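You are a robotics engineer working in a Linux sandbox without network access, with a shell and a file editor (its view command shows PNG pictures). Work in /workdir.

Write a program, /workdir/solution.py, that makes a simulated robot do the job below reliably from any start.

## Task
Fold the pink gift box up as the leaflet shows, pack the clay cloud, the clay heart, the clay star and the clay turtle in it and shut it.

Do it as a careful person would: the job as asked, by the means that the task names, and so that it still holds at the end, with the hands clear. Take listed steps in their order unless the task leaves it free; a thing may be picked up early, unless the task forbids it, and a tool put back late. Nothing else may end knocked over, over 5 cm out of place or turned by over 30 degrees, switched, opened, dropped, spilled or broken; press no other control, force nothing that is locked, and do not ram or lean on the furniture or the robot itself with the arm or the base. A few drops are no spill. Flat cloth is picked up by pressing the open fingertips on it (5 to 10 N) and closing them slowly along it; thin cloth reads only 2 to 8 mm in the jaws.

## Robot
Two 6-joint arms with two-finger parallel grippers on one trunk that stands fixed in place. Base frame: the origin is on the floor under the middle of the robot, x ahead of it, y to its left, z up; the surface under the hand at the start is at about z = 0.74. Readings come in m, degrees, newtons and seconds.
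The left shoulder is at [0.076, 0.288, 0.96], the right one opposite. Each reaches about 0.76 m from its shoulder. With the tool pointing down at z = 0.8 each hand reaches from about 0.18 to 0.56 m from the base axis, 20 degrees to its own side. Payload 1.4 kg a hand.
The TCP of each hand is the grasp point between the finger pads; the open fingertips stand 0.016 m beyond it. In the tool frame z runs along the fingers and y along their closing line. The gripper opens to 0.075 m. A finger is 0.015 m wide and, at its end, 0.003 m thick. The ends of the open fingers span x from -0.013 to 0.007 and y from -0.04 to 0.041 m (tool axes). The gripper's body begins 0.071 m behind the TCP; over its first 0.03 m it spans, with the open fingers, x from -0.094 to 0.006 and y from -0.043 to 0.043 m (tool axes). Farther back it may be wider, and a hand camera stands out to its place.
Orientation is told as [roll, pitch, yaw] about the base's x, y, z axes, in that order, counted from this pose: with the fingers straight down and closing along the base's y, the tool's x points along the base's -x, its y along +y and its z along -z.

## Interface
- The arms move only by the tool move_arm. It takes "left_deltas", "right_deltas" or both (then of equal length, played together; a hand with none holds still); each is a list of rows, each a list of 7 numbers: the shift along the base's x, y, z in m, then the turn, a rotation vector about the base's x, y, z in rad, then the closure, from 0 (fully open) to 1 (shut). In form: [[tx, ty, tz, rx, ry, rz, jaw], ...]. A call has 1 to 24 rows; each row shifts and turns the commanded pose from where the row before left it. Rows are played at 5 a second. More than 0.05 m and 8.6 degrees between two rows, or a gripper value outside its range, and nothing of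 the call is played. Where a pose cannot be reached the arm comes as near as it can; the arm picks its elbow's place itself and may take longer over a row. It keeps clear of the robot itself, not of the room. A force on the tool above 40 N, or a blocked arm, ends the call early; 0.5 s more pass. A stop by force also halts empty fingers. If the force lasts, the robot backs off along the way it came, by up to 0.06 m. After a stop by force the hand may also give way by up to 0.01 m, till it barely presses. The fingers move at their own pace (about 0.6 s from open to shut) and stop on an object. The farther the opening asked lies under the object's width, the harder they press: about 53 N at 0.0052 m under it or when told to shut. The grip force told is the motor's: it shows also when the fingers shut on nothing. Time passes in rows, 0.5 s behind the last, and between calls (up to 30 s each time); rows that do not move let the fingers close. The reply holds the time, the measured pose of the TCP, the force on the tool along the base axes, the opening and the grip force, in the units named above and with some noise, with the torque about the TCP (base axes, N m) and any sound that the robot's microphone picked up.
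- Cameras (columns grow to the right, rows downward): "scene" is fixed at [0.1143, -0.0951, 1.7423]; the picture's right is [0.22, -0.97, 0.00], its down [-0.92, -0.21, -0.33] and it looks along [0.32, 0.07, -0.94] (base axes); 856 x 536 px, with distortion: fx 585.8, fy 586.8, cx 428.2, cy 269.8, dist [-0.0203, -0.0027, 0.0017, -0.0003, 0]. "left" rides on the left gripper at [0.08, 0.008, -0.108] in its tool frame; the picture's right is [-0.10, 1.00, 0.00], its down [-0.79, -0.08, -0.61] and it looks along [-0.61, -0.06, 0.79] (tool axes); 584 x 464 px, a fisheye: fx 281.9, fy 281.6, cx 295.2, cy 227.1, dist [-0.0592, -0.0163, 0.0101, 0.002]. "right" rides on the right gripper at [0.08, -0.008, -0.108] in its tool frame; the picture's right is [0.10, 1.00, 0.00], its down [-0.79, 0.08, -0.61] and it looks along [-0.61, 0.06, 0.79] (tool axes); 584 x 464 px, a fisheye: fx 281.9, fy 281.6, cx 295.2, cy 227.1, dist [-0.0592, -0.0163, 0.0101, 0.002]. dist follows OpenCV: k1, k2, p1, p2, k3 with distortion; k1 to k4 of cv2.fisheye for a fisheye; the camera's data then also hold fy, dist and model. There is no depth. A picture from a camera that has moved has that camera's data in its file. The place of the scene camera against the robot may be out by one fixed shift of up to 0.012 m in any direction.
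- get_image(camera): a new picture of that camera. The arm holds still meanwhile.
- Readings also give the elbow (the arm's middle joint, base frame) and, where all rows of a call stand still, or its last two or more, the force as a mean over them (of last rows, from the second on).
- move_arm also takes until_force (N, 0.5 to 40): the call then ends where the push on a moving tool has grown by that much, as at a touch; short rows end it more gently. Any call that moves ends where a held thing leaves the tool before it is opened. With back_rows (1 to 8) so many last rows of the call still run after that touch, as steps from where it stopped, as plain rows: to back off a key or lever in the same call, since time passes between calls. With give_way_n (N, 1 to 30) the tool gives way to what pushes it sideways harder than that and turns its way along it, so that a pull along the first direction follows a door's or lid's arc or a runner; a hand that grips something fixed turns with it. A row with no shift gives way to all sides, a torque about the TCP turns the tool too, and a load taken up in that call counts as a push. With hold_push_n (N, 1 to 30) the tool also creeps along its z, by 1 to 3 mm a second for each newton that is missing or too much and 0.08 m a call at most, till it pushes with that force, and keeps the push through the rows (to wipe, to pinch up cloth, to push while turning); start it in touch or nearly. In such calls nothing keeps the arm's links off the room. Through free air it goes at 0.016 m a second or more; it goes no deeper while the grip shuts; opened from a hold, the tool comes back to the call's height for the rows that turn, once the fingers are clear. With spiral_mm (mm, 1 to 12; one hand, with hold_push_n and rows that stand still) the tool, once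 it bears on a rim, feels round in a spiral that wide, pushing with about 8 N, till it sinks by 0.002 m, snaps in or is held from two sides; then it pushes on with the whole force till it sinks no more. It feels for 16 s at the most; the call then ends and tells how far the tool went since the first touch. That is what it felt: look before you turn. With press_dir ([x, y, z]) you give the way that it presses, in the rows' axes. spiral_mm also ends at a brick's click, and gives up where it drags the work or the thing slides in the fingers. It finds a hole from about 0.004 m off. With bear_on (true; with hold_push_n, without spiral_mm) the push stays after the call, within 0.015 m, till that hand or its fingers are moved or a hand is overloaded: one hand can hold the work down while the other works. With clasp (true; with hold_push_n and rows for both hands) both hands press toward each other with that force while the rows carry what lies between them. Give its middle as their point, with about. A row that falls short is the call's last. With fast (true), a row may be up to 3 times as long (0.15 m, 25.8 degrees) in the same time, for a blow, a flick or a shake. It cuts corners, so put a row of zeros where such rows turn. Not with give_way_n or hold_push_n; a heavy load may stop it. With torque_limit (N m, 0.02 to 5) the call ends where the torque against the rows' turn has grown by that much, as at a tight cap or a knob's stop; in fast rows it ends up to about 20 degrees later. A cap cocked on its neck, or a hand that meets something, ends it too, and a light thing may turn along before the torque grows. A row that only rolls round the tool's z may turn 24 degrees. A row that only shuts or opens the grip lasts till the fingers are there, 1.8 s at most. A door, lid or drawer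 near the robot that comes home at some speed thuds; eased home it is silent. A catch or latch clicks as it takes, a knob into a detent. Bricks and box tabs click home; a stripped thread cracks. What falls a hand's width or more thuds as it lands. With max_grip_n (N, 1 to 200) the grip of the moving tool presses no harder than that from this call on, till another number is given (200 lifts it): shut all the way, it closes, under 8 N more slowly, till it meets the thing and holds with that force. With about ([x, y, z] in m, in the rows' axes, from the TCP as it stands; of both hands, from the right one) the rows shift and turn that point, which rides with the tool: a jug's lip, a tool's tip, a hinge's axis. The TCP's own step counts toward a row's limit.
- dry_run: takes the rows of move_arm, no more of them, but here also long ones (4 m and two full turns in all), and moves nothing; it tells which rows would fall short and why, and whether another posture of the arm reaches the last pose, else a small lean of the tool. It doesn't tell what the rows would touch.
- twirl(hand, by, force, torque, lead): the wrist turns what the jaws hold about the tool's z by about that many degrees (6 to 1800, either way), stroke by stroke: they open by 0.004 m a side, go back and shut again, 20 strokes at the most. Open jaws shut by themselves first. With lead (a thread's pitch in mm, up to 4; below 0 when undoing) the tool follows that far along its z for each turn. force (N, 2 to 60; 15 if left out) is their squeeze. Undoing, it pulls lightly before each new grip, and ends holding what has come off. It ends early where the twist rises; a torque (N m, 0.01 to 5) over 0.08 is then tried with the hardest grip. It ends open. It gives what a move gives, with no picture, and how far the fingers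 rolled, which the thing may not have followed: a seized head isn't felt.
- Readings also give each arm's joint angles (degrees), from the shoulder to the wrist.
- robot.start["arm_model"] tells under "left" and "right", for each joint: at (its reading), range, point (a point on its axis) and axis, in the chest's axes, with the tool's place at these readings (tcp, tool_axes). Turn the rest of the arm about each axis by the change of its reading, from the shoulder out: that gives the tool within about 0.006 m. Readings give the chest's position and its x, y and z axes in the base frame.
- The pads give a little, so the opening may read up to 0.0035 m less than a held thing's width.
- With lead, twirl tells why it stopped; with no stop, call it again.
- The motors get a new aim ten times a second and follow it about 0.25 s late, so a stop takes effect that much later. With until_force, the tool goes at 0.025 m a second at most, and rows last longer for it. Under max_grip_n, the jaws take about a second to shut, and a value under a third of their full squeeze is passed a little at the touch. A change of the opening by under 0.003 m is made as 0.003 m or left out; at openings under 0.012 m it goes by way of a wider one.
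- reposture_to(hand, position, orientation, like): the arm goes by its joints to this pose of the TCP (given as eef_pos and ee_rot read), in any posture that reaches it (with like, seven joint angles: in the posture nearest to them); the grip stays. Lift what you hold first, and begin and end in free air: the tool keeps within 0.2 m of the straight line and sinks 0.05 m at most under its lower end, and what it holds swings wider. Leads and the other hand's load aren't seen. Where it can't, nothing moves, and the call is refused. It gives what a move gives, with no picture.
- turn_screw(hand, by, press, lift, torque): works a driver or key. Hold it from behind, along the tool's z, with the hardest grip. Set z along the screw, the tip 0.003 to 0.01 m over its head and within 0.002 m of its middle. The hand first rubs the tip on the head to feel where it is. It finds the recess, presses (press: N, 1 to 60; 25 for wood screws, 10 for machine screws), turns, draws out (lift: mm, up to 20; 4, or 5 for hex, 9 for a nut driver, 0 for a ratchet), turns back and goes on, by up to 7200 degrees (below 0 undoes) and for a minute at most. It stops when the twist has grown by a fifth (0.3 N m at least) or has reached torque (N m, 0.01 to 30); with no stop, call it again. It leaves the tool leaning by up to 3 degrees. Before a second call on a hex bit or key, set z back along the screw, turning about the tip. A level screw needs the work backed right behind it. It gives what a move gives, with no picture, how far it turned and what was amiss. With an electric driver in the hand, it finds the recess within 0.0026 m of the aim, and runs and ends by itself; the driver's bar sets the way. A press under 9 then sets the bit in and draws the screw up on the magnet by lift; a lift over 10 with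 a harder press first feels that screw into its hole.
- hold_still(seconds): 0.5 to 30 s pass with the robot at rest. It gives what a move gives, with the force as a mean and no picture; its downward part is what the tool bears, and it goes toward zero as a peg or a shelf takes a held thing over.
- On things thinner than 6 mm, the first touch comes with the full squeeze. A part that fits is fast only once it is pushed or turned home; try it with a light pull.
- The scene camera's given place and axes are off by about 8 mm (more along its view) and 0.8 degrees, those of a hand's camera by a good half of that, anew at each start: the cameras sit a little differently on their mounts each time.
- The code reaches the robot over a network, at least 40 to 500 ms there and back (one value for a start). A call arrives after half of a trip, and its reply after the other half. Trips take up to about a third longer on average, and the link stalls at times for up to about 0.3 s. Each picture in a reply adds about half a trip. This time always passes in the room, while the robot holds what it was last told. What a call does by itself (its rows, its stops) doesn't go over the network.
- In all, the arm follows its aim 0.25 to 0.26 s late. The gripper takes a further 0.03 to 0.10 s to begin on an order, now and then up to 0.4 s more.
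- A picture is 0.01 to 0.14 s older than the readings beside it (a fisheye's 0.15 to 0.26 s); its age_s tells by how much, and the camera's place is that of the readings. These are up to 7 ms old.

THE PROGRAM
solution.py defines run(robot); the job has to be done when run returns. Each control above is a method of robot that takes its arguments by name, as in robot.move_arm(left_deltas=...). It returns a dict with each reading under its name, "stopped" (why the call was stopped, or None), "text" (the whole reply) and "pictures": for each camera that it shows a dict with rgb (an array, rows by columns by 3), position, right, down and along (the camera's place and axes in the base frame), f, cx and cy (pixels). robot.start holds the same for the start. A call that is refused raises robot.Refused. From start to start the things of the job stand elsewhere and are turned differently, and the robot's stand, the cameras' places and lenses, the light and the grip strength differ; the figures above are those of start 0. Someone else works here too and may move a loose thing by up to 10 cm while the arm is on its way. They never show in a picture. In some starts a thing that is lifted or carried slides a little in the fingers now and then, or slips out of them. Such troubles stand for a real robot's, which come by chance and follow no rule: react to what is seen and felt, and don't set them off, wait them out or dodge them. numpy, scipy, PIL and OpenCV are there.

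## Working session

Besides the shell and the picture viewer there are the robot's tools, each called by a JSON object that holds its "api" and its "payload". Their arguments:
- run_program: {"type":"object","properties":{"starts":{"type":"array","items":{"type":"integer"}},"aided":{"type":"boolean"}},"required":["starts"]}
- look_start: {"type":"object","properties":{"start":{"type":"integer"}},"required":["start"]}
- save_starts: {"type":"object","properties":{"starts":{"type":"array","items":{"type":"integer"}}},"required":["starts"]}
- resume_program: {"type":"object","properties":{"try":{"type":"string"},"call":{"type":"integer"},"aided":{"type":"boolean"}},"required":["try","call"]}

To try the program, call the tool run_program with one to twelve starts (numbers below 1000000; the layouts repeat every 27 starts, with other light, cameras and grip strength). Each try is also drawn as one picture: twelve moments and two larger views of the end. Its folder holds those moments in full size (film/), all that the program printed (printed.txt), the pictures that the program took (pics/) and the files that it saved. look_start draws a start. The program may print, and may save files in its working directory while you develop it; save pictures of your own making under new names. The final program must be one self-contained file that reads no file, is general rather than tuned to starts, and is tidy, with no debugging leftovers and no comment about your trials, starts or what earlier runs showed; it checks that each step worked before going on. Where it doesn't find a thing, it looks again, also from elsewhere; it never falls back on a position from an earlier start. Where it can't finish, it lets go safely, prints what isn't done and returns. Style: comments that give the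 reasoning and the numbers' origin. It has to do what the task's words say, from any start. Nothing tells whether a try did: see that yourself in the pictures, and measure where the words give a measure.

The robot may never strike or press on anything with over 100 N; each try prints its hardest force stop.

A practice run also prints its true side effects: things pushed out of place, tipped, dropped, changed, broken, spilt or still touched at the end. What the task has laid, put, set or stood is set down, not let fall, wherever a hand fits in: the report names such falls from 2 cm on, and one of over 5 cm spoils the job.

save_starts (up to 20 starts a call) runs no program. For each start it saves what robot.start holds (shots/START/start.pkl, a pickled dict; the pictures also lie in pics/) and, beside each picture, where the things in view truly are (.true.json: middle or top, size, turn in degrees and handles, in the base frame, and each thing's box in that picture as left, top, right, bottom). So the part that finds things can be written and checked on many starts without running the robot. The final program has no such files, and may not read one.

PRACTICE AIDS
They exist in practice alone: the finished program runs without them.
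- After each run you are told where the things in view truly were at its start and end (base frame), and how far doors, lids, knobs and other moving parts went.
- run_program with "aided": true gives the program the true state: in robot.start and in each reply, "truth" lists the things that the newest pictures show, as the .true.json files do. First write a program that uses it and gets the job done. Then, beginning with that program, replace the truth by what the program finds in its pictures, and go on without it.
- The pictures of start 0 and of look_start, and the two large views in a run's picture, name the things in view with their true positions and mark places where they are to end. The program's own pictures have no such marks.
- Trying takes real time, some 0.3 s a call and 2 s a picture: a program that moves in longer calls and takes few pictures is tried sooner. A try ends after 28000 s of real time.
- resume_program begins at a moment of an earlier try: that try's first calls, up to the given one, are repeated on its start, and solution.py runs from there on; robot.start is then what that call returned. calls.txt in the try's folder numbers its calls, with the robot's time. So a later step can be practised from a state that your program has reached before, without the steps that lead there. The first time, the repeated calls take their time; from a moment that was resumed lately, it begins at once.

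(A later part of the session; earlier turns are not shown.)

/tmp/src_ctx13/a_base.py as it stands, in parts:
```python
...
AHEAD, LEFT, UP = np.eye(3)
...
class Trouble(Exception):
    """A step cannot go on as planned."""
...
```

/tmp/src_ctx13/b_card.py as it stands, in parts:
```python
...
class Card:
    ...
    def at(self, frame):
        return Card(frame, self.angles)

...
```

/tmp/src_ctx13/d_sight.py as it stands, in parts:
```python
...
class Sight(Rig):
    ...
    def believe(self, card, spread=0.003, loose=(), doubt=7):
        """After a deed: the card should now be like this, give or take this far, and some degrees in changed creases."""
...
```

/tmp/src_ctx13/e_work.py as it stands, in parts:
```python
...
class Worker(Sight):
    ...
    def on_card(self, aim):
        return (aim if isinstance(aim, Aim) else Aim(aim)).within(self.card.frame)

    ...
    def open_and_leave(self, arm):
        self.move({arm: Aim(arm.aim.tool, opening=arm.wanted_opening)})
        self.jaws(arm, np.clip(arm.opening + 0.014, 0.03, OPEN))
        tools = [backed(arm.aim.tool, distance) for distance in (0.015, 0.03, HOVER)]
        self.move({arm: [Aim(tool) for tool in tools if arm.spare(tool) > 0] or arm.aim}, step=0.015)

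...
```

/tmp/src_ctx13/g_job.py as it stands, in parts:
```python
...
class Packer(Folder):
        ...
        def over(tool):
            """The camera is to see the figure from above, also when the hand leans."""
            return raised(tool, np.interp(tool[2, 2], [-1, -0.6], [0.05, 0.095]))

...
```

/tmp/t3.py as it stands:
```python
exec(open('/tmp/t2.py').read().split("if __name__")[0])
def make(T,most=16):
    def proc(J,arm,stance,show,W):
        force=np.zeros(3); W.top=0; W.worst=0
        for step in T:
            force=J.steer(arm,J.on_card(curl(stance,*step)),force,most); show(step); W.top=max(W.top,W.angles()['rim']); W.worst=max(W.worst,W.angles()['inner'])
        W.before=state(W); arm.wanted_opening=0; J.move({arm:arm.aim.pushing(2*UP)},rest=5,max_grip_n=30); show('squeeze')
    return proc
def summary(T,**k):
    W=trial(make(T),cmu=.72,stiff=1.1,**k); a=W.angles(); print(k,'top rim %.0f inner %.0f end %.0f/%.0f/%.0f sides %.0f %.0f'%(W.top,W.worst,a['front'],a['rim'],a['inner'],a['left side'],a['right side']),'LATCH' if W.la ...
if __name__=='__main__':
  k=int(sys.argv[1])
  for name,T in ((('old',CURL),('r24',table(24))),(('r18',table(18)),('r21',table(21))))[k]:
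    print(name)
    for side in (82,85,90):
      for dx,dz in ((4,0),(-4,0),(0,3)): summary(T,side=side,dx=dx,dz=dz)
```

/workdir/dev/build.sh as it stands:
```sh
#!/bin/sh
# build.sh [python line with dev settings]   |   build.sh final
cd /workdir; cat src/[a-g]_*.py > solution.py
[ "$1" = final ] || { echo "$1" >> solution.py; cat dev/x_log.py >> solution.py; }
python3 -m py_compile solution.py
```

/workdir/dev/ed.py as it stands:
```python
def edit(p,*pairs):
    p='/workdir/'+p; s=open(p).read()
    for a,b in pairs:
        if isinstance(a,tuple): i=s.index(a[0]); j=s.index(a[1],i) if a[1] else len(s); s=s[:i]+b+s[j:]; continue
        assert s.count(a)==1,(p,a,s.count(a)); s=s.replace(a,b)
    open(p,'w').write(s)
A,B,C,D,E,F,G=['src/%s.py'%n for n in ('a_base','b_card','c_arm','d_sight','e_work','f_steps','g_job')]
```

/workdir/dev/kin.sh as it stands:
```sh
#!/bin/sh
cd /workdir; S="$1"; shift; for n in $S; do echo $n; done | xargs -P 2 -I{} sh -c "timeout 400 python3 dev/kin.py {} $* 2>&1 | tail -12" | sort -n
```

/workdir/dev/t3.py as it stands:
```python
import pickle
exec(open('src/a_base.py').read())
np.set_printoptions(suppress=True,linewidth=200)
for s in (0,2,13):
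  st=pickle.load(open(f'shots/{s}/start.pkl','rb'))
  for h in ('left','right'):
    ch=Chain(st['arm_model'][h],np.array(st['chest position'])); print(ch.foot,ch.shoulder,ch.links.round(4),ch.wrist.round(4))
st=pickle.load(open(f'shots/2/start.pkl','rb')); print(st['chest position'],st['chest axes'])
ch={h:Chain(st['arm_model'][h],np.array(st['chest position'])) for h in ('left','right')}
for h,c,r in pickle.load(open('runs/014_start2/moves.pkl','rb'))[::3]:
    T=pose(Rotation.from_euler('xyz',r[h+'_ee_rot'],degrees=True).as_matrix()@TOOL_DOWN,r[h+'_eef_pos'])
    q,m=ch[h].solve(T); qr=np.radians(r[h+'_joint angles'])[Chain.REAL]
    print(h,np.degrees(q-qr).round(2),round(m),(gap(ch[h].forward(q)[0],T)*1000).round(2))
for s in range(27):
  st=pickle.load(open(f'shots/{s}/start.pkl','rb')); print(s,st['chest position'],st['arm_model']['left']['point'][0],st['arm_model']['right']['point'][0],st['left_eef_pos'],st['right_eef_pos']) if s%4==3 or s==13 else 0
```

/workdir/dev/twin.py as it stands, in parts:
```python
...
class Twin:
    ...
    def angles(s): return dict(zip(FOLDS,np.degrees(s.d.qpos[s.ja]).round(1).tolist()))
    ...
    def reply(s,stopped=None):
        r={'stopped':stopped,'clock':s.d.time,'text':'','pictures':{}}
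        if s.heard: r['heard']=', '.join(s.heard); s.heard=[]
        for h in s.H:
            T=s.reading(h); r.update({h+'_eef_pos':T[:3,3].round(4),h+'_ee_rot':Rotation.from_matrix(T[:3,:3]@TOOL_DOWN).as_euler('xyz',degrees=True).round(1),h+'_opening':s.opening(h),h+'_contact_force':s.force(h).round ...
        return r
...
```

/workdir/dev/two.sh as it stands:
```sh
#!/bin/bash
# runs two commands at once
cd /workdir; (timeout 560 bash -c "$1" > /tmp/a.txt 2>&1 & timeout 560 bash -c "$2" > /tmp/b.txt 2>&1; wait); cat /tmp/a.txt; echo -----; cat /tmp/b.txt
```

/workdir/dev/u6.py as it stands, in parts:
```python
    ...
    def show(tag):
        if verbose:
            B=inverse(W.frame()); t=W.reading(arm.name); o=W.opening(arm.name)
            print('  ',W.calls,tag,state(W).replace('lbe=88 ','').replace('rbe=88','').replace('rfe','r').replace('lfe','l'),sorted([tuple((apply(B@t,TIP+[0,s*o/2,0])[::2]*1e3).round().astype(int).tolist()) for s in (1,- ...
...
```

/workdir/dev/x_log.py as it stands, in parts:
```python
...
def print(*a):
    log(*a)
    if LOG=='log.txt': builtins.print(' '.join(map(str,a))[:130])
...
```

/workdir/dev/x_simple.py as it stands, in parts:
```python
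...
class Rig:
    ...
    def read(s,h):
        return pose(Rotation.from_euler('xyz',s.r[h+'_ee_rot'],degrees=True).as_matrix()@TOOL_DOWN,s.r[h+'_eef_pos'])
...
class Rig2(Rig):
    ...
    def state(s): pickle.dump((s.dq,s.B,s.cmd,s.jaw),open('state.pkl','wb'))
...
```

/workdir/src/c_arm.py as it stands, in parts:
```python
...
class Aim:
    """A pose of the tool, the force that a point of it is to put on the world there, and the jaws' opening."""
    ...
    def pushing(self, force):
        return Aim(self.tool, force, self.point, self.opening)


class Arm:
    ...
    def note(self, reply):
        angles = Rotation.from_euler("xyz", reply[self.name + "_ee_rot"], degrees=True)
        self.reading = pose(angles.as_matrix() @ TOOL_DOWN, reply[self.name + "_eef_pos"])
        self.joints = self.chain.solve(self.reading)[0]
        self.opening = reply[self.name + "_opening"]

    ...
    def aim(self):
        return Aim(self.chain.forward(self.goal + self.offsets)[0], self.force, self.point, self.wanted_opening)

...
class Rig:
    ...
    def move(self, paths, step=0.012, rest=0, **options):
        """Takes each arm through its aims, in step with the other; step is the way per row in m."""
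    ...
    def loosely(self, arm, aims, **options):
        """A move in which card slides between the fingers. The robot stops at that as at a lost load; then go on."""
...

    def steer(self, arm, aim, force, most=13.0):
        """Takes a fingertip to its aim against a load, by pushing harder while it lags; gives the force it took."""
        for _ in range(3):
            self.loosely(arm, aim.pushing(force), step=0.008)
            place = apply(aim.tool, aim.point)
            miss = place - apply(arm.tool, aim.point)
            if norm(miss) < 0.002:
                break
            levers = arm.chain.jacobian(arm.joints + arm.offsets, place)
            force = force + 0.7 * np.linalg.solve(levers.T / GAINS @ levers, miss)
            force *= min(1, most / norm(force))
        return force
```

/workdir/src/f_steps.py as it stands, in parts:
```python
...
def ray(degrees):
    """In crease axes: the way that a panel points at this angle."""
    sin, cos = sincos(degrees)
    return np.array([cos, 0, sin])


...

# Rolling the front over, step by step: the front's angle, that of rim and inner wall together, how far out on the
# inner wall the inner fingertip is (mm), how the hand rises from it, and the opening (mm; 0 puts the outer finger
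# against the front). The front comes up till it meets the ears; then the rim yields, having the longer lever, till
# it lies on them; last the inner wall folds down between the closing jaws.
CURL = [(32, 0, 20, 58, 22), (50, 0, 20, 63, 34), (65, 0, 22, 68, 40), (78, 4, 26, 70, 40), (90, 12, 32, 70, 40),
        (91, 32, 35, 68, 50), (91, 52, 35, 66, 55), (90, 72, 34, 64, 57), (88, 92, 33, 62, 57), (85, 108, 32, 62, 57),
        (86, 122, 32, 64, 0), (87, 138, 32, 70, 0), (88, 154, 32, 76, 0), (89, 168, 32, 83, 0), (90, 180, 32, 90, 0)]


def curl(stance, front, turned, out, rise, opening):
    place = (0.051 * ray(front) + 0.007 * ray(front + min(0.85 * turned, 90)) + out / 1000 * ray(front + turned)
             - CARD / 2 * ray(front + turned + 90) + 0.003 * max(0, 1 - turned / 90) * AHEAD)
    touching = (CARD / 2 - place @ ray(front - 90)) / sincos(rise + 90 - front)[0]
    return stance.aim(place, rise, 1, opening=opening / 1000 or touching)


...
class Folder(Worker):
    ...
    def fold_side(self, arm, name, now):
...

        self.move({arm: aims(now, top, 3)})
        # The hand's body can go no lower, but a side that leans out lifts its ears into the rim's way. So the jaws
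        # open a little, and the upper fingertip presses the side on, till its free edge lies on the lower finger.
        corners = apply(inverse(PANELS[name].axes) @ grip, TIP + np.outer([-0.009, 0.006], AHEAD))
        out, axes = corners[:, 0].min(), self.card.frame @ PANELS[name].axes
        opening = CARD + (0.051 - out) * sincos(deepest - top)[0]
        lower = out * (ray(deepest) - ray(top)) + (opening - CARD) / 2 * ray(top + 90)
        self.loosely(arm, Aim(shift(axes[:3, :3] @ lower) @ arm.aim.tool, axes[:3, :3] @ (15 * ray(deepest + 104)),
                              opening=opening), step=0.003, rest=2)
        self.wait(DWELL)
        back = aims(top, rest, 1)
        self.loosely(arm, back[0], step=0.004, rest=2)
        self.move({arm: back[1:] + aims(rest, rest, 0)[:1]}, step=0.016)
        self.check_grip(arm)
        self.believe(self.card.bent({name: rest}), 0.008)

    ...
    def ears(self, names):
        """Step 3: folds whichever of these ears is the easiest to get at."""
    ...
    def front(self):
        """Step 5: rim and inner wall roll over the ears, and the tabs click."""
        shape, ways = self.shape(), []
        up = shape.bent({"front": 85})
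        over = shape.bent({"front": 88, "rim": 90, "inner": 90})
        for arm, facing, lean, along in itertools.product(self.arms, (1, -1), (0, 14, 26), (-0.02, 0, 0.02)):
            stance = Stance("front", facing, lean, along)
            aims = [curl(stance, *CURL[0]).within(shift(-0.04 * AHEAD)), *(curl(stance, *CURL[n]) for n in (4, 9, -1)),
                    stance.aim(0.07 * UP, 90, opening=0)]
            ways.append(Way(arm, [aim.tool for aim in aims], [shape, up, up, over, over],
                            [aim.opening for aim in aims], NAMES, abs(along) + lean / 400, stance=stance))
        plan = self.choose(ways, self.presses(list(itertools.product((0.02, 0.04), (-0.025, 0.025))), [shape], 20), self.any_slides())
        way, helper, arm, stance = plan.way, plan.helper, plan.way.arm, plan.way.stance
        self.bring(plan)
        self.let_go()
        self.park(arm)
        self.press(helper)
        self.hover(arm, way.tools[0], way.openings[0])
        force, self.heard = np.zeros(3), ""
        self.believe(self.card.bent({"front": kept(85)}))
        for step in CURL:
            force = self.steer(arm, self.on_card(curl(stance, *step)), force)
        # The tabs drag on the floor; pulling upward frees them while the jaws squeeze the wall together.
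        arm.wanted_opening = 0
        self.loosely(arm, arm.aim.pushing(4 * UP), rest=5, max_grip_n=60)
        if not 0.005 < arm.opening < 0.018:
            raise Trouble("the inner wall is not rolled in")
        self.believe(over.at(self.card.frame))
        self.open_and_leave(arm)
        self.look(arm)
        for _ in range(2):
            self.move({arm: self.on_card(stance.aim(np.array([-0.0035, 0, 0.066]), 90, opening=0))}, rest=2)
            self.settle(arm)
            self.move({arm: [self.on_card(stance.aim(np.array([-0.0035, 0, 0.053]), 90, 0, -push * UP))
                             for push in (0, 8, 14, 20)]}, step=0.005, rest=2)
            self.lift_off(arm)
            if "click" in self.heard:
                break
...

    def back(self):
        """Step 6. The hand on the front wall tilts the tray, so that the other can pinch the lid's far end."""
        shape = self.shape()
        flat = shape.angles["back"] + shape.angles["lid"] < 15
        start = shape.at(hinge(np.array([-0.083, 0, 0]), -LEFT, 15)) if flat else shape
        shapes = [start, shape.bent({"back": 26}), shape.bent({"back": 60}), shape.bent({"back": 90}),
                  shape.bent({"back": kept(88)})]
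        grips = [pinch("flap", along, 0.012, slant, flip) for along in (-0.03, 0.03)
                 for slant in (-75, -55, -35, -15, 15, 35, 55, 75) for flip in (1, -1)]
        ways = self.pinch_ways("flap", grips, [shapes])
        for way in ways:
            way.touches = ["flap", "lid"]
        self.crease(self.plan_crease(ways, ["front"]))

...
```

```bash
cd /workdir && cp -r src /tmp/src_ctx14 && python - <<'EOF'
exec(open('dev/ed.py').read())
edit(F,(("# Rolling the front over, step by step","def curl("),'''# Rolling the front over, step by step: the front's angle, that of rim and inner wall together, how far out on the
# inner wall the inner fingertip is (mm), how the hand rises from it, and the opening (mm; 0 puts the outer finger
# against the front). The front comes up till it meets the ears. Rim and inner wall have equally strong creases 7 mm
# apart; the rim's is to yield first, so the finger keeps near it and then slides down the inner wall, pulling at it.
CURL = [(32, 0, 20, 58, 22), (50, 0, 20, 63, 34), (65, 0, 22, 68, 40), (78, 4, 26, 70, 40), (88, 12, 30, 70, 44),
        (89, 32, 30, 68, 58), (89, 52, 28, 66, 68), (89, 70, 22, 64, 68), (88, 86, 19, 62, 64), (87, 102, 21, 62, 52),
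        (87, 118, 25, 64, 0), (87, 134, 30, 68, 0), (88, 150, 32, 74, 0), (89, 166, 29, 82, 0), (90, 180, 26, 90, 0)]


'''),
("(15 * ray(deepest + 104))","(24 * ray(deepest + 104))"),
("*(curl(stance, *CURL[n]) for n in (4, 9, -1))","*(curl(stance, *CURL[n]) for n in (4, 8, -1))"),
("""        self.believe(over.at(self.card.frame))
        self.open_and_leave(arm)
""","""        self.loosely(arm, Aim(arm.aim.tool, opening=0.022), rest=3)
        print("grip", arm.grip)
        if arm.grip > 3:
            raise Trouble("the inner wall springs back")
        self.believe(over.at(self.card.frame))
        self.open_and_leave(arm)
"""))
edit(C,("""        self.opening = reply[self.name + "_opening"]""","""        self.opening, self.grip = reply[self.name + "_opening"], reply[self.name + "_gripper_force"]"""),("most=13.0","most=15.0"))
EOF
grep -n "gripper_force" dev/*.py | head -5
cat > /tmp/t7.py <<'EOF'
exec(open('/tmp/t3.py').read().split("\nif __name__")[0])
def make(T,most=15):
    def proc(J,arm,stance,show,W):
        force=np.zeros(3); W.top=0; W.worst=0
        for step in T:
            force=J.steer(arm,J.on_card(curl(stance,*step)),force,most); show(step); W.top=max(W.top,W.angles()['rim']); W.worst=max(W.worst,W.angles()['inner'])
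        W.before=state(W); arm.wanted_opening=0; J.move({arm:arm.aim.pushing(4*UP)},rest=5,max_grip_n=60); show('squeeze')
    return proc
k=int(sys.argv[1])
for side in ((85,),(90,))[k]:
      for dx,dz in ((6,0),(-6,0),(0,5),(0,-5),(4,4),(-4,4),(4,-4),(-4,-4)): summary(CURL,side=side,dx=dx,dz=dz)
EOF
dev/two.sh "python /tmp/t7.py 0" "python /tmp/t7.py 1" 2>&1 | cut -c1-260
```

```text
dev/rl.py:44:            print(m['n'],'/'.join(m['by'][-2:]),'tip',((apply(tool,TIP)-[0,0,TABLE])*1e3).round(),'off',((apply(tool,TIP)-apply(T,TIP))*1e3).round(),'z',tool[:3,2],'q',np.degrees(q).round(),'F',F.round(),R[hand+'_contact_force'],'op %.1f'%(R[hand+'_opening']*1e3),'g',R[hand+'_gripper_force'])
dev/rl.py:53:            print(m['n'],m['by'][-1],*f(tool,o),'aim',*f(T,op),'F',(B[:3,:3]@F).round(1),(-B[:3,:3]@R[hand+'_contact_force']).round(1),'op %.1f'%(o*1e3),'g',R[hand+'_gripper_force'])
dev/twin.py:103:            T=s.reading(h); r.update({h+'_eef_pos':T[:3,3].round(4),h+'_ee_rot':Rotation.from_matrix(T[:3,:3]@TOOL_DOWN).as_euler('xyz',degrees=True).round(1),h+'_opening':s.opening(h),h+'_contact_force':s.force(h).round(1).tolist(),h+'_gripper_force':abs(s.d.ctrl[7*s.H.index(h)+6]/2)})
{'side': 85, 'dx': 6, 'dz': 0} top rim 93 inner 91 end 90/89/92 sides 90 90 LATCH 46
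{'side': 85, 'dx': -6, 'dz': 0} top rim 89 inner 92 end 91/89/92 sides 90 90 LATCH 46
{'side': 85, 'dx': 0, 'dz': 5} top rim 94 inner 74 end 90/90/91 sides 90 90 LATCH 48
{'side': 85, 'dx': 0, 'dz': -5} top rim 96 inner 91 end 90/89/91 sides 90 90 LATCH 46
{'side': 85, 'dx': 4, 'dz': 4} top rim 95 inner 72 end 90/89/91 sides 90 90 LATCH 45
{'side': 85, 'dx': -4, 'dz': 4} top rim 96 inner 72 end 89/91/81 sides 90 90  46
{'side': 85, 'dx': 4, 'dz': -4} top rim 94 inner 91 end 90/89/92 sides 90 90 LATCH 48
{'side': 85, 'dx': -4, 'dz': -4} top rim 96 inner 74 end 89/88/92 sides 90 90 LATCH 46
-----
{'side': 90, 'dx': 6, 'dz': 0} top rim 90 inner 91 end 90/89/92 sides 90 91 LATCH 45
{'side': 90, 'dx': -6, 'dz': 0} top rim 92 inner 91 end 89/89/92 sides 90 90 LATCH 46
{'side': 90, 'dx': 0, 'dz': 5} top rim 89 inner 91 end 90/89/92 sides 90 91 LATCH 48
{'side': 90, 'dx': 0, 'dz': -5} top rim 95 inner 92 end 90/89/91 sides 90 91 LATCH 44
{'side': 90, 'dx': 4, 'dz': 4} top rim 89 inner 91 end 90/89/92 sides 91 91 LATCH 47
{'side': 90, 'dx': -4, 'dz': 4} top rim 90 inner 91 end 89/88/92 sides 90 91 LATCH 46
{'side': 90, 'dx': 4, 'dz': -4} top rim 88 inner 106 end 90/89/91 sides 90 92 LATCH 47
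{'side': 90, 'dx': -4, 'dz': -4} top rim 98 inner 92 end 91/89/92 sides 90 91 LATCH 46
```

```bash
cd /workdir && python - <<'EOF'
exec(open('dev/ed.py').read())
edit(F,(("        # The tabs drag on the floor; pulling","        self.believe(over.at("),'''        low = self.on_card(curl(stance, 90, 180, 40, 90, 24))
        if not (self.squeeze(arm, arm.aim) or self.squeeze(arm, low) or self.squeeze(arm, low)):
            raise Trouble("the inner wall does not stay rolled in")
'''),
("""    def back(self):""",'''    def squeeze(self, arm, aim):
        """Squeezes the front wall together; tells whether it stays so. Pulling upward frees tabs that drag on the floor."""
        self.loosely(arm, aim, step=0.005)
        arm.wanted_opening = 0
        self.loosely(arm, arm.aim.pushing(4 * UP), rest=5, max_grip_n=60)
        thickness = arm.opening
        self.loosely(arm, Aim(arm.aim.tool, opening=0.024), rest=3)
        print("squeeze", thickness, arm.grip)
        return 0.005 < thickness < 0.011 and arm.grip < 3

    def back(self):'''))
EOF
cat > /tmp/t7.py <<'EOF'
exec(open('/tmp/t3.py').read().split("\nif __name__")[0])
def make(T,most=15):
    def proc(J,arm,stance,show,W):
        force=np.zeros(3); W.top=0; W.worst=0
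        for step in T:
            force=J.steer(arm,J.on_card(curl(stance,*step)),force,most); show(step); W.top=max(W.top,W.angles()['rim']); W.worst=max(W.worst,W.angles()['inner'])
        low = J.on_card(curl(stance, 90, 180, 40, 90, 24))
        J.squeeze(arm, arm.aim) or J.squeeze(arm, low) or J.squeeze(arm, low)
    return proc
k=int(sys.argv[1])
for side,dx,dz in (((85,-4,4),(85,4,4),(85,0,5),(82,6,0)),((82,4,-4),(82,-4,-4),(82,0,0),(88,-5,5)))[k]: summary(CURL,side=side,dx=dx,dz=dz)
EOF
dev/two.sh "python /tmp/t7.py 0" "python /tmp/t7.py 1" 2>&1 | cut -c1-260
```

```text
squeeze 0.0125 1.0664251877401387e-05
squeeze 0.0096 1.0071081073259602e-05
{'side': 85, 'dx': -4, 'dz': 4} top rim 96 inner 72 end 90/89/91 sides 90 90 LATCH 51
squeeze 0.0095 1.0379326731424499e-05
{'side': 85, 'dx': 4, 'dz': 4} top rim 95 inner 72 end 90/89/91 sides 90 90 LATCH 47
squeeze 0.0096 1.0215938407720504e-05
{'side': 85, 'dx': 0, 'dz': 5} top rim 94 inner 74 end 90/89/91 sides 90 90 LATCH 50
squeeze 0.008 1.6708300965436393
{'side': 82, 'dx': 6, 'dz': 0} top rim 51 inner 125 end 89/27/95 sides 81 81  49
-----
squeeze 0.0083 6.4359021137879235
squeeze 0.0074 4.3579347719355646
squeeze 0.0072 1.752293564251245
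{'side': 82, 'dx': 4, 'dz': -4} top rim 57 inner 124 end 68/47/136 sides 77 75  54
squeeze 0.0128 3.552967440477263
squeeze 0.0138 4.957693730779527
squeeze 0.0137 5.2319967106980725
{'side': 82, 'dx': -4, 'dz': -4} top rim 50 inner 120 end 88/31/99 sides 82 83  54
squeeze 0.0084 4.895140990013799
squeeze 0.008 2.899262072743568
{'side': 82, 'dx': 0, 'dz': 0} top rim 56 inner 122 end 88/44/109 sides 88 88  53
squeeze 0.0126 6.276327915721858e-06
squeeze 0.0096 9.690611771362434e-06
{'side': 88, 'dx': -5, 'dz': 5} top rim 95 inner 73 end 90/89/91 sides 90 90 LATCH 51
```

```bash
cd /workdir && python - <<'EOF'
exec(open('dev/ed.py').read())
edit(F,("Aim(arm.aim.tool, opening=0.024), rest=3)","Aim(arm.aim.tool, opening=0.02), rest=3)"),("arm.grip < 3","arm.grip < 2"))
EOF
dev/kin.sh "5" 2>&1 | tail -30 | cut -c1-200; dev/build.sh "GUARD=True; PEEK=True; STEERPEEK=True; RESUME=[('039_start5',158)]; STOP=lambda s,r,name: len(TROUBLES)>=1"
```

```text
5 ok 71s robot 1022s puheas putuas putuas pustas pustas rafisi:1.00 rarisi:0.87 fo4ea:0.56 fo3ea:0.56 fo2ea:0.44 fo1ea:0.60 rafr:0.66 [squeeze 0.0087 0.0] rofrov:0.78 raba:0.75 belewi:0.82 beriwi:0.70
```

{"api": "resume_program", "payload": {"try": "039_start5", "call": 158, "aided": true}}

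```text
start 5: the program ran to its end; ended at 869 s after 320 calls; force stops 0; side effects: none; picture: runs/052_start5/film.png
truly, at the start (base frame, m): pink gift box middle [0.371, 0.045, 0.741], turned -103.0 degrees; clay cloud middle [0.484, 0.327, 0.749], turned 79.0 degrees; pink gift box inside top [0.373, 0.045, 0.743], turned -103.0 degrees; clay heart middle [0.391, 0.229, 0.749], turned -161.0 degrees; clay star middle [0.471, -0.209, 0.749], turned 44.0 degrees; clay turtle middle [0.549, -0.179, 0.749], turned 47.0 degrees; pink gift box right side middle [0.347, -0.054, 0.741], turned to -0.0 degrees (shut 90.0, open 0.0); pink gift box left side middle [0.394, 0.144, 0.741], turned to -0.0 degrees (shut 90.0, open 0.0); pink gift box left front ear middle [0.29, 0.169, 0.741], turned to -0.0 degrees (shut 90.0, open 0.0); pink gift box right front ear middle [0.243, -0.029, 0.741], turned to -0.0 degrees (shut 90.0, open 0.0); pink gift box right back ear middle [0.451, -0.079, 0.741], turned to 0.0 degrees (shut 90.0, open 0.0); pink gift box front wall middle [0.267, 0.07, 0.741], turned to -0.0 degrees (shut 90.0, open 0.0); pink gift box wall top middle [0.238, 0.076, 0.741], turned to -0.0 degrees (shut 90.0, open 0.0); pink gift box left back ear middle [0.498, 0.12, 0.741], turned to 0.0 degrees (shut 90.0, open 0.0); pink gift box inner wall middle [0.211, 0.083, 0.741], turned to 0.0 degrees (shut 90.0, open 0.0); pink gift box back wall middle [0.475, 0.02, 0.741], turned to -0.0 degrees (shut 90.0, open 0.0)
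truly, at the end (base frame, m): pink gift box middle [0.456, -0.048, 0.741], turned -146.0 degrees; clay cloud middle [0.484, 0.327, 0.749], turned 79.0 degrees; pink gift box inside top [0.457, -0.05, 0.743], turned -146.0 degrees; clay heart middle [0.26, 0.414, 0.749], turned -84.0 degrees; clay star middle [0.417, 0.413, 0.749], turned -78.0 degrees; clay turtle middle [0.342, 0.403, 0.749], turned 30.0 degrees; pink gift box right side middle [0.391, -0.091, 0.767], turned to 86.4 degrees (shut 90.0, open 0.0); pink gift box right lid wing middle [0.497, -0.276, 0.748], turned to 1.2 degrees (shut 90.0, open 0.0); pink gift box right back ear middle [0.458, -0.141, 0.769], turned to 89.5 degrees (shut 90.0, open 0.0); pink gift box wall top middle [0.394, 0.045, 0.785], turned to 54.8 degrees (shut 90.0, open 0.0); pink gift box inner wall middle [0.407, 0.026, 0.801], turned to 43.4 degrees (shut 90.0, open 0.0); pink gift box right front ear middle [0.371, -0.008, 0.769], turned to 84.5 degrees (shut 90.0, open 0.0); pink gift box front wall middle [0.402, 0.033, 0.762], turned to 52.1 degrees (shut 90.0, open 0.0); pink gift box back wall middle [0.515, -0.138, 0.743], turned to 3.7 degrees (shut 90.0, open 0.0); pink gift box left front ear middle [0.452, 0.045, 0.768], turned to 86.1 degrees (shut 90.0, open 0.0); pink gift box lid middle [0.572, -0.222, 0.747], turned to -1.8 degrees (shut 90.0, open 0.0)
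truly, parts that move: pink gift box right side turns from 90 (shut) to 0 (open) degrees: -0 at the start, -0 to 145.3 on the way, 86.4 at the end; pink gift box left side turns from 90 (shut) to 0 (open) degrees: -0 at the start, -0.1 to 149.4 on the way, 88.4 at the end; pink gift box left front ear turns from 90 (shut) to 0 (open) degrees: -0 at the start, -31.2 to 135.2 on the way, 86.1 at the end; pink gift box right front ear turns from 90 (shut) to 0 (open) degrees: -0 at the start, -20.1 to 141 on the way, 84.5 at the end; pink gift box right back ear turns from 90 (shut) to 0 (open) degrees: 0 at the start, -20.4 to 151.7 on the way, 89.5 at the end; pink gift box front wall turns from 90 (shut) to 0 (open) degrees: -0 at the start, -1.8 to 91.3 on the way, 52.1 at the end; pink gift box wall top turns from 90 (shut) to 0 (open) degrees: -0 at the start, -0.1 to 97.1 on the way, 54.8 at the end; pink gift box left back ear turns from 90 (shut) to 0 (open) degrees: 0 at the start, -31.7 to 151.5 on the way, 89.4 at the end
squeeze 0.0162 1.4
squeeze 0.0181 7.2
squeeze 0.0173 0.5
Trouble in rolling the front over: the inner wall does not stay rolled in
DEV STOP before rolling the front over
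```

```bash
cd /workdir; cat runs/052_start5/log.txt | cut -c1-220 | tail -75
```

```text
STEP 256 t=494 folding 3 ears
   plan left back ear left [ 0.44 -0.1  36.16] score 0.82 ('right side', 0.15) 7.0s
   plan right front ear right [  0.44  -0.08 -43.84] score 0.66 ('left side', 0.15) 6.3s
   plan right back ear right [  0.4   -0.06 -23.84] score 0.68 ('left side', 0.15) 7.1s
   look 266 r BAD 124/30 x4 [5 0 1] rfe=-8+8 lfe=80+6 rbe=-8+8 lbe=-14+14
   GUARD
   refit 150/12
   peek 268 clamp [ 3 -1  0] tilt 0 back=3 lbe=-14 lfe=80 ls=87 rbe=-8 rfe=-8 rs=86
   look 273 l ok 109/0 [3 0 0] 
   peek 277 clamp [3 0 0] tilt 0 back=3 lbe=-14 lfe=80 ls=87 rfe=-8 rs=86
   peek 282 dwell [ 2 -1  0] tilt 0 lbe=152 lfe=80 ls=87 rbe=-8 rfe=-8 rs=88
   look 288 l ok 217/0 [7 0 0] 
  state [ 0.441 -0.101 35.478] ls=87 lfe=80 lbe=90 rs=86 rfe=-7 rbe=-8
STEP 288 t=554 folding 2 ears
   plan right front ear right [  0.44  -0.04 -44.52] score 0.66 ('left side', 0.15) 8.4s
   plan right back ear right [  0.4   -0.06 -24.52] score 0.69 ('left side', 0.15) 8.4s
   look 297 l ok 133/4 [ 6 -1  0] 
   peek 299 clamp [ 6 -1  0] tilt 0 lbe=90 lfe=80 ls=87 rbe=-8 rfe=-7 rs=86
   look 305 r ok 111/4 [3 0 1] 
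   peek 307 clamp [3 0 1] tilt 0 back=3 lbe=90 lfe=80 ls=86 rbe=-8 rs=86
   peek 312 dwell [3 0 0] tilt 0 lbe=90 lfe=80 ls=86 rbe=152 rfe=-7 rs=86
   look 318 r ok 213/5 [6 0 0] 
  state [  0.401  -0.061 -25.587] ls=86 lfe=79 lbe=90 rs=85 rfe=-7 rbe=91
STEP 318 t=614 folding 1 ears
   plan right front ear right [  0.44  -0.04 -45.59] score 0.76 ('left side', 0.15) 7.7s
   look 327 l ok 120/7 [4 1 0] 
   peek 330 clamp [4 1 0] tilt 0 lbe=90 lfe=80 ls=86 rbe=90 rs=86
   look 336 r ok 61/1 [5 1 0] 
   peek 338 clamp [5 1 0] tilt 0 back=3 lbe=90 lfe=80 ls=86 rbe=90 rfe=-7 rs=86
   peek 343 dwell [4 1 0] tilt 0 back=3 lbe=90 lfe=80 ls=86 rbe=90 rfe=141 rs=86
   look 349 r ok 174/3 [4 0 0] 
  state [  0.437  -0.042 -46.137] ls=86 lfe=80 lbe=90 rs=85 rfe=84 rbe=91
STEP 349 t=673 raising the front
   plan front left [  0.44  -0.04 -46.14] score 0.54 ('right side', 0.15) 6.0s
   look 357 r ok 134/13 [ 4 -1  0] 
   peek 359 clamp [ 4 -1  0] tilt 0 back=3 lbe=90 lfe=80 ls=85 rbe=90 rfe=83 rs=86
   look 364 l ok 121/3 [3 0 0] 
   peek 368 clamp [ 3  4 -1] tilt 14 back=8 lbe=90 lfe=80 ls=85 rbe=90 rfe=83 rs=75
   peek 372 dwell [3 1 1] tilt 0 back=4 front=76 lbe=90 lfe=87 ls=82 rbe=90 rfe=88 rs=85
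   look 378 l ok 142/11 [6 3 0] 
  state [  0.44   -0.042 -46.691] front=39 ls=85 lfe=79 lbe=90 rs=85 rfe=83 rbe=91
STEP 378 t=727 rolling the front over
   plan  left [  0.46  -0.04 -56.69] score 0.82 (None, 0.04) 35.8s
   peek 382 leave [ 7  3 -1] tilt 0 back=4 front=38 lbe=90 lfe=80 ls=82 rbe=90 rfe=83 rs=85
   look 388 r ok 193/2 [2 1 0] 
   look 392 l ok 122/8 [2 0 0] 
   peek 396 steer [2 0 0] tilt 0 back=4 front=38 lbe=90 lfe=80 ls=82 rbe=90 rfe=83 rs=85
   peek 400 steer [2 0 0] tilt 0 back=4 front=53 lbe=90 lfe=81 ls=81 rbe=90 rfe=84 rs=85
   peek 404 steer [2 0 0] tilt 0 back=4 front=64 lbe=90 lfe=84 ls=81 rbe=90 rfe=85 rs=84
   peek 407 steer [2 0 1] tilt 0 back=4 front=74 inner=3 lbe=90 lfe=86 ls=81 rbe=90 rfe=87 rs=84 rim=4
   peek 411 steer [2 0 1] tilt 0 back=4 front=87 inner=3 lbe=90 lfe=89 ls=81 rbe=90 rfe=89 rs=83 rim=4
   peek 415 steer [2 0 1] tilt 0 back=4 front=91 inner=11 lbe=90 lfe=92 ls=81 rbe=90 rfe=93 rs=83 rim=14
   peek 419 steer [2 0 1] tilt 0 back=4 front=91 inner=13 lbe=90 lfe=96 ls=81 rbe=90 rfe=99 rs=83 rim=28
   peek 423 steer [2 0 1] tilt 0 back=4 front=90 inner=13 lbe=90 lfe=96 ls=81 rbe=90 rfe=94 rs=83 rim=48
   peek 427 steer [2 0 1] tilt 0 back=4 front=84 inner=14 lbe=90 lfe=88 ls=83 rbe=90 rfe=88 rs=83 rim=63
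   peek 429 steer [2 0 1] tilt 0 back=4 front=82 inner=15 lbe=90 lfe=89 ls=87 rbe=90 rfe=89 rs=87 rim=81
   peek 433 steer [2 0 1] tilt 0 back=4 front=81 inner=21 lbe=90 lfe=94 ls=91 rbe=90 rfe=94 rs=91 rim=88
   peek 437 steer [2 1 1] tilt 0 back=4 front=85 inner=35 lbe=90 lfe=95 ls=92 rbe=90 rfe=95 rs=92 rim=84
   !! 440 {'stopped': 'stopped in row 1 (left hand): the held thing left the tool; the commanded pose is now the measured one'}
   peek 442 steer [2 1 1] tilt 0 back=4 front=88 inner=54 lbe=90 lfe=90 ls=91 rbe=90 rfe=90 rs=90 rim=94
   peek 446 steer [2 0 1] tilt 0 back=4 front=89 inner=68 lbe=90 lfe=90 ls=91 rbe=90 rfe=90 rs=90 rim=93
   peek 450 steer [2 0 1] tilt 0 back=4 front=89 inner=69 lbe=90 lfe=90 ls=91 rbe=90 rfe=90 rs=90 rim=92
squeeze 0.0162 1.4
squeeze 0.0181 7.2
squeeze 0.0173 0.5
Trouble in rolling the front over: the inner wall does not stay rolled in
   at 459 [('front', 1758)]
   look 470 s BAD 43/15 x76 [0 3 0] rim=55-55 inner=43-43 front=52-5 lfe=86-7
   GUARD
   refit 46/0
   look 473 l ok 161/12 [ 3 -2 -1] 
   look 477 r ok 227/2 [4 0 0] 
  state [  0.46   -0.048 -56.244] front=52 rim=55 inner=43 back=4 ls=88 lfe=86 lbe=89 rs=86 rfe=85 rbe=90
STEP 478 t=869 rolling the front over
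DEV STOP before rolling the front over
```

```bash
cd /workdir && cat dev/q3.py | head -20; python dev/q3.py 052_start5 426 462 left | cut -c1-200; python - <<'EOF'
exec(open('/workdir/dev/rl.py').read())
import inspect; print(inspect.getsource(sheet) if False else '')
EOF
sed -n 1,40p dev/rl.py
```

```text
exec(open('/workdir/dev/rl.py').read())
fingers(sys.argv[1],int(sys.argv[2]),int(sys.argv[3]),sys.argv[4])
426 loosely (-110, 1, 30) (-54, 2, 62) aim (-114, 0, 28) (-57, 1, 58) F [-1.5  0.2 -4.9] [-1.   0.2 -6.5] op 64.2 g 2.4
428 loosely (-100, 0, 27) (-54, 1, 52) aim (-102, 0, 27) (-56, 1, 51) F [-1.5  0.1 -5.4] [ 0.6 -0.3 -5.9] op 51.8 g 1.9
430 loosely (-89, -1, 34) (-58, 0, 48) aim (-84, 0, 29) (-53, 1, 43) F [-1.5  0.1 -5.4] [ 5.8  0.2 -9.7] op 33.8 g 0.9
431 loosely (-88, 0, 33) (-58, 0, 48) aim (-84, 0, 29) (-53, 1, 43) F [ 1.2 -0.1 -8.4] [  6.2  -1.4 -13.1] op 33.8 g 0.8
432 loosely (-87, -1, 32) (-56, 0, 47) aim (-84, 0, 29) (-53, 1, 43) F [  3.6  -0.2 -11.2] [  7.9  -0.5 -14.9] op 33.8 g 0.2
434 loosely (-81, -1, 29) (-51, 0, 41) aim (-83, 0, 22) (-53, 1, 34) F [  5.3  -0.3 -13.2] [  9.5   0.5 -17.3] op 32.6 g 4.1
435 loosely (-81, -1, 28) (-51, 0, 41) aim (-83, 0, 22) (-53, 1, 34) F [  5.8  -0.2 -13.8] [  8.9  -0.9 -17.5] op 32.5 g 3.4
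436 loosely (-81, 0, 28) (-51, 0, 40) aim (-83, 0, 22) (-53, 1, 34) F [  5.9  -0.1 -13.8] [  9.2  -0.6 -15.4] op 32.3 g 3.3
438 loosely (-79, 0, -1) (-53, 0, 7) aim (-84, 1, 19) (-58, 1, 26) F [  6.   -0.  -13.7] [ 3.6  0.  -4.5] op 27.2 g 6.5
439 loosely (-80, 1, 1) (-55, 2, 9) aim (-84, 1, 19) (-58, 1, 26) F [ 1.3  0.2 -6.1] [-4.1  0.4  4. ] op 26.6 g 3.1
440 loosely (-80, 2, 12) (-54, 2, 20) aim (-84, 1, 19) (-58, 1, 26) F [-2.7  0.3  0.5] [ 0.2 -0.2  0.1] op 26.4 g 1.5
441 loosely (-82, 3, 19) (-57, 4, 26) aim (-84, 1, 19) (-58, 1, 26) F [-2.7  0.3  0.5] [-4.2 -0.5  1.5] op 26.2 g 1.3
443 loosely (-82, 3, 24) (-66, 3, 27) aim (-84, 1, 23) (-67, 1, 25) F [-2.9  0.   0.7] [ 0.  -0.4 -0.4] op 17.0 g 53.1
444 loosely (-83, 2, 24) (-65, 2, 27) aim (-84, 1, 23) (-67, 1, 25) F [-2.8 -0.1  0.3] [ 2.6  2.1 -0.5] op 17.6 g 4.9
445 loosely (-83, 2, 24) (-65, 2, 27) aim (-84, 1, 23) (-67, 1, 25) F [-2.8 -0.3 -0.1] [-1.5 -0.8 -1.4] op 17.6 g 5.4
447 loosely (-82, 1, 27) (-65, 1, 27) aim (-82, 0, 26) (-73, 0, 26) F [-2.7 -0.3 -0.5] [2.8 1.8 0.8] op 16.8 g 43.1
448 loosely (-82, 1, 27) (-66, 2, 27) aim (-82, 0, 26) (-73, 0, 26) F [-3.  -0.3 -0.5] [ 0.3 -1.  -1.3] op 16.6 g 41.8
449 loosely (-82, 1, 27) (-66, 1, 27) aim (-82, 0, 26) (-73, 0, 26) F [-3.3 -0.4 -0.6] [ 3.8  0.5 -1.1] op 16.6 g 42.5
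451 loosely (-82, 1, 27) (-66, 1, 27) aim (-82, 0, 26) (-73, 0, 26) F [-3.3 -0.4 -0.6] [ 2.6  1.4 -1.5] op 16.6 g 41.8
452 loosely (-79, 0, 29) (-63, 0, 30) aim (-77, 0, 26) (-77, 0, 26) F [0. 0. 4.] [1.3 0.1 3. ] op 16.2 g 39.3
453 loosely (-80, 1, 30) (-62, 1, 31) aim (-87, 0, 26) (-67, 1, 26) F [0. 0. 0.] [-3.3 -2.1 -3.7] op 18.1 g 1.4
454 loosely (-84, 3, 19) (-59, 3, 20) aim (-97, 0, 12) (-73, 0, 12) F [0. 0. 0.] [-1.6  0.1 -3.2] op 24.3 g 1.0
455 loosely (-80, 2, 21) (-62, 3, 22) aim (-85, 0, 12) (-85, 0, 12) F [0. 0. 4.] [0.7 0.7 0.2] op 18.1 g 52.6
456 loosely (-81, 3, 20) (-62, 3, 21) aim (-95, 0, 12) (-75, 0, 12) F [0. 0. 0.] [-1.4 -0.5 -4.7] op 18.9 g 7.2
457 loosely (-84, 3, 19) (-60, 3, 21) aim (-97, 0, 12) (-73, 0, 12) F [0. 0. 0.] [-1.8  0.8 -2.9] op 24.0 g 1.0
458 loosely (-80, 2, 21) (-63, 3, 22) aim (-85, 0, 12) (-85, 0, 12) F [0. 0. 4.] [ 2.8 -0.3  1.6] op 17.3 g 52.9
459 loosely (-82, 3, 20) (-61, 3, 21) aim (-95, 0, 12) (-75, 0, 12) F [0. 0. 0.] [-0.7  0.6 -3.8] op 20.3 g 0.5
460 withdraw (-80, 3, 21) (-59, 3, 22) aim (-82, 3, 20) (-62, 3, 21) F [0. 0. 0.] [-1.2  0.4  0.2] op 20.3 g 1.5
461 open_and_leave (-80, 3, 21) (-59, 3, 23) aim (-82, 3, 20) (-62, 3, 21) F [0. 0. 0.] [-2.8 -0.2  0.8] op 20.3 g 1.1
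462 jaws (-87, 3, 21) (-52, 4, 23) aim (-89, 3, 20) (-54, 3, 22) F [0. 0. 0.] [0.9 0.3 0.2] op 34.6 g 0.2

# helpers for real-run logs
import pickle,sys,time,types,glob
for f in sorted(glob.glob('/workdir/src/[a-g]_*.py')): exec(compile(open(f).read(),f,'exec'))
np.set_printoptions(suppress=True,linewidth=200,precision=2)
class Loader(pickle.Unpickler):
    def persistent_load(s,n): return globals()[n]
def load(p): return Loader(open(p,'rb')).load()
def rundir(r): return r if r.startswith('/') else '/workdir/runs/'+r
def logs(r):
    L=load(rundir(r)+'/log.pkl'); F=sorted(glob.glob(rundir(r)+'/pics/*.png'),key=lambda p:int(p.split('/')[-1].split('_')[0]))
    for e,f in zip(L['looks'][::-1],F[::-1]): e['file']=f
    return L
def start(r): return pickle.load(open('/workdir/shots/%d/start.pkl'%(int(r.split('start' if 'start' in r else 'tw')[1])%27),'rb'))
def job(r,n=None):
    ns=sorted(int(p.split('job')[-1][:-4]) for p in glob.glob(rundir(r)+'/job*.pkl')); n=max(k for k in ns if n is None or k<=n)
    return load(rundir(r)+'/job%d.pkl'%n)
def pic(S,r,e):
    for a in S.arms: a.joints,a.goal,a.offsets,mount,a.opening,a.wanted_opening=e['arms'][a.name]
    p=dict(e['pic'])
    if 'rgb' not in p: p['rgb']=cv2.imread(e['file'])[...,::-1].copy()
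    P=Picture(p,{'left':S.left,'right':S.right}.get(e['cam']),np.vstack([a.balls() for a in S.arms if a.name!=e['cam']])); P.entry=e; return P
def draw(S,p,state=None,tag=''):
    state=S.state if state is None else state
    im=p.rgb[...,::-1].copy(); e=Edges(S.card_of(state),S.camera(p,state)[0],p)
    if len(e.panels):
        m=e.find(np.full(len(e.panels),2.5))
        for c,f,x in zip(e.centres,e.free,m): cv2.circle(im,tuple((c*16).astype(int)),18,((0,200,0) if f else (255,128,0)) if abs(x)<2.5 else (0,0,255),-1,cv2.LINE_AA,4)
    im=cv2.resize(im,(584,464)); cv2.putText(im,'%d %s'%(p.entry['n'],tag),(4,18),0,.6,(0,255,255),2); return im
def sheet(ims,path='/workdir/pics/a.jpg',cols=3,scale=1):
    ims=ims+[0*ims[0]]*(-len(ims)%cols); im=np.vstack([np.hstack(ims[i:i+cols]) for i in range(0,len(ims),cols)]); cv2.imwrite(path,cv2.resize(im,None,fx=scale,fy=scale,interpolation=cv2.INTER_AREA))
def show(r,ns,scale=.8,cols=3):
    L=logs(r); ims=[]
    for e in L['looks']:
        if e['n'] in ns:
            S=job(r,max(e['n'],60)) if not r.startswith('/') else Job(types.SimpleNamespace(start=start(r))); p=pic(S,r,e)
            for a in S.arms: a.mount=e['arms'][a.name][3]
            ims.append(draw(S,p,e.get('post',S.state)))
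    sheet(ims,scale=scale,cols=cols)
def moves(r,a,b,hand):
    for m in logs(r)['moves']:
```

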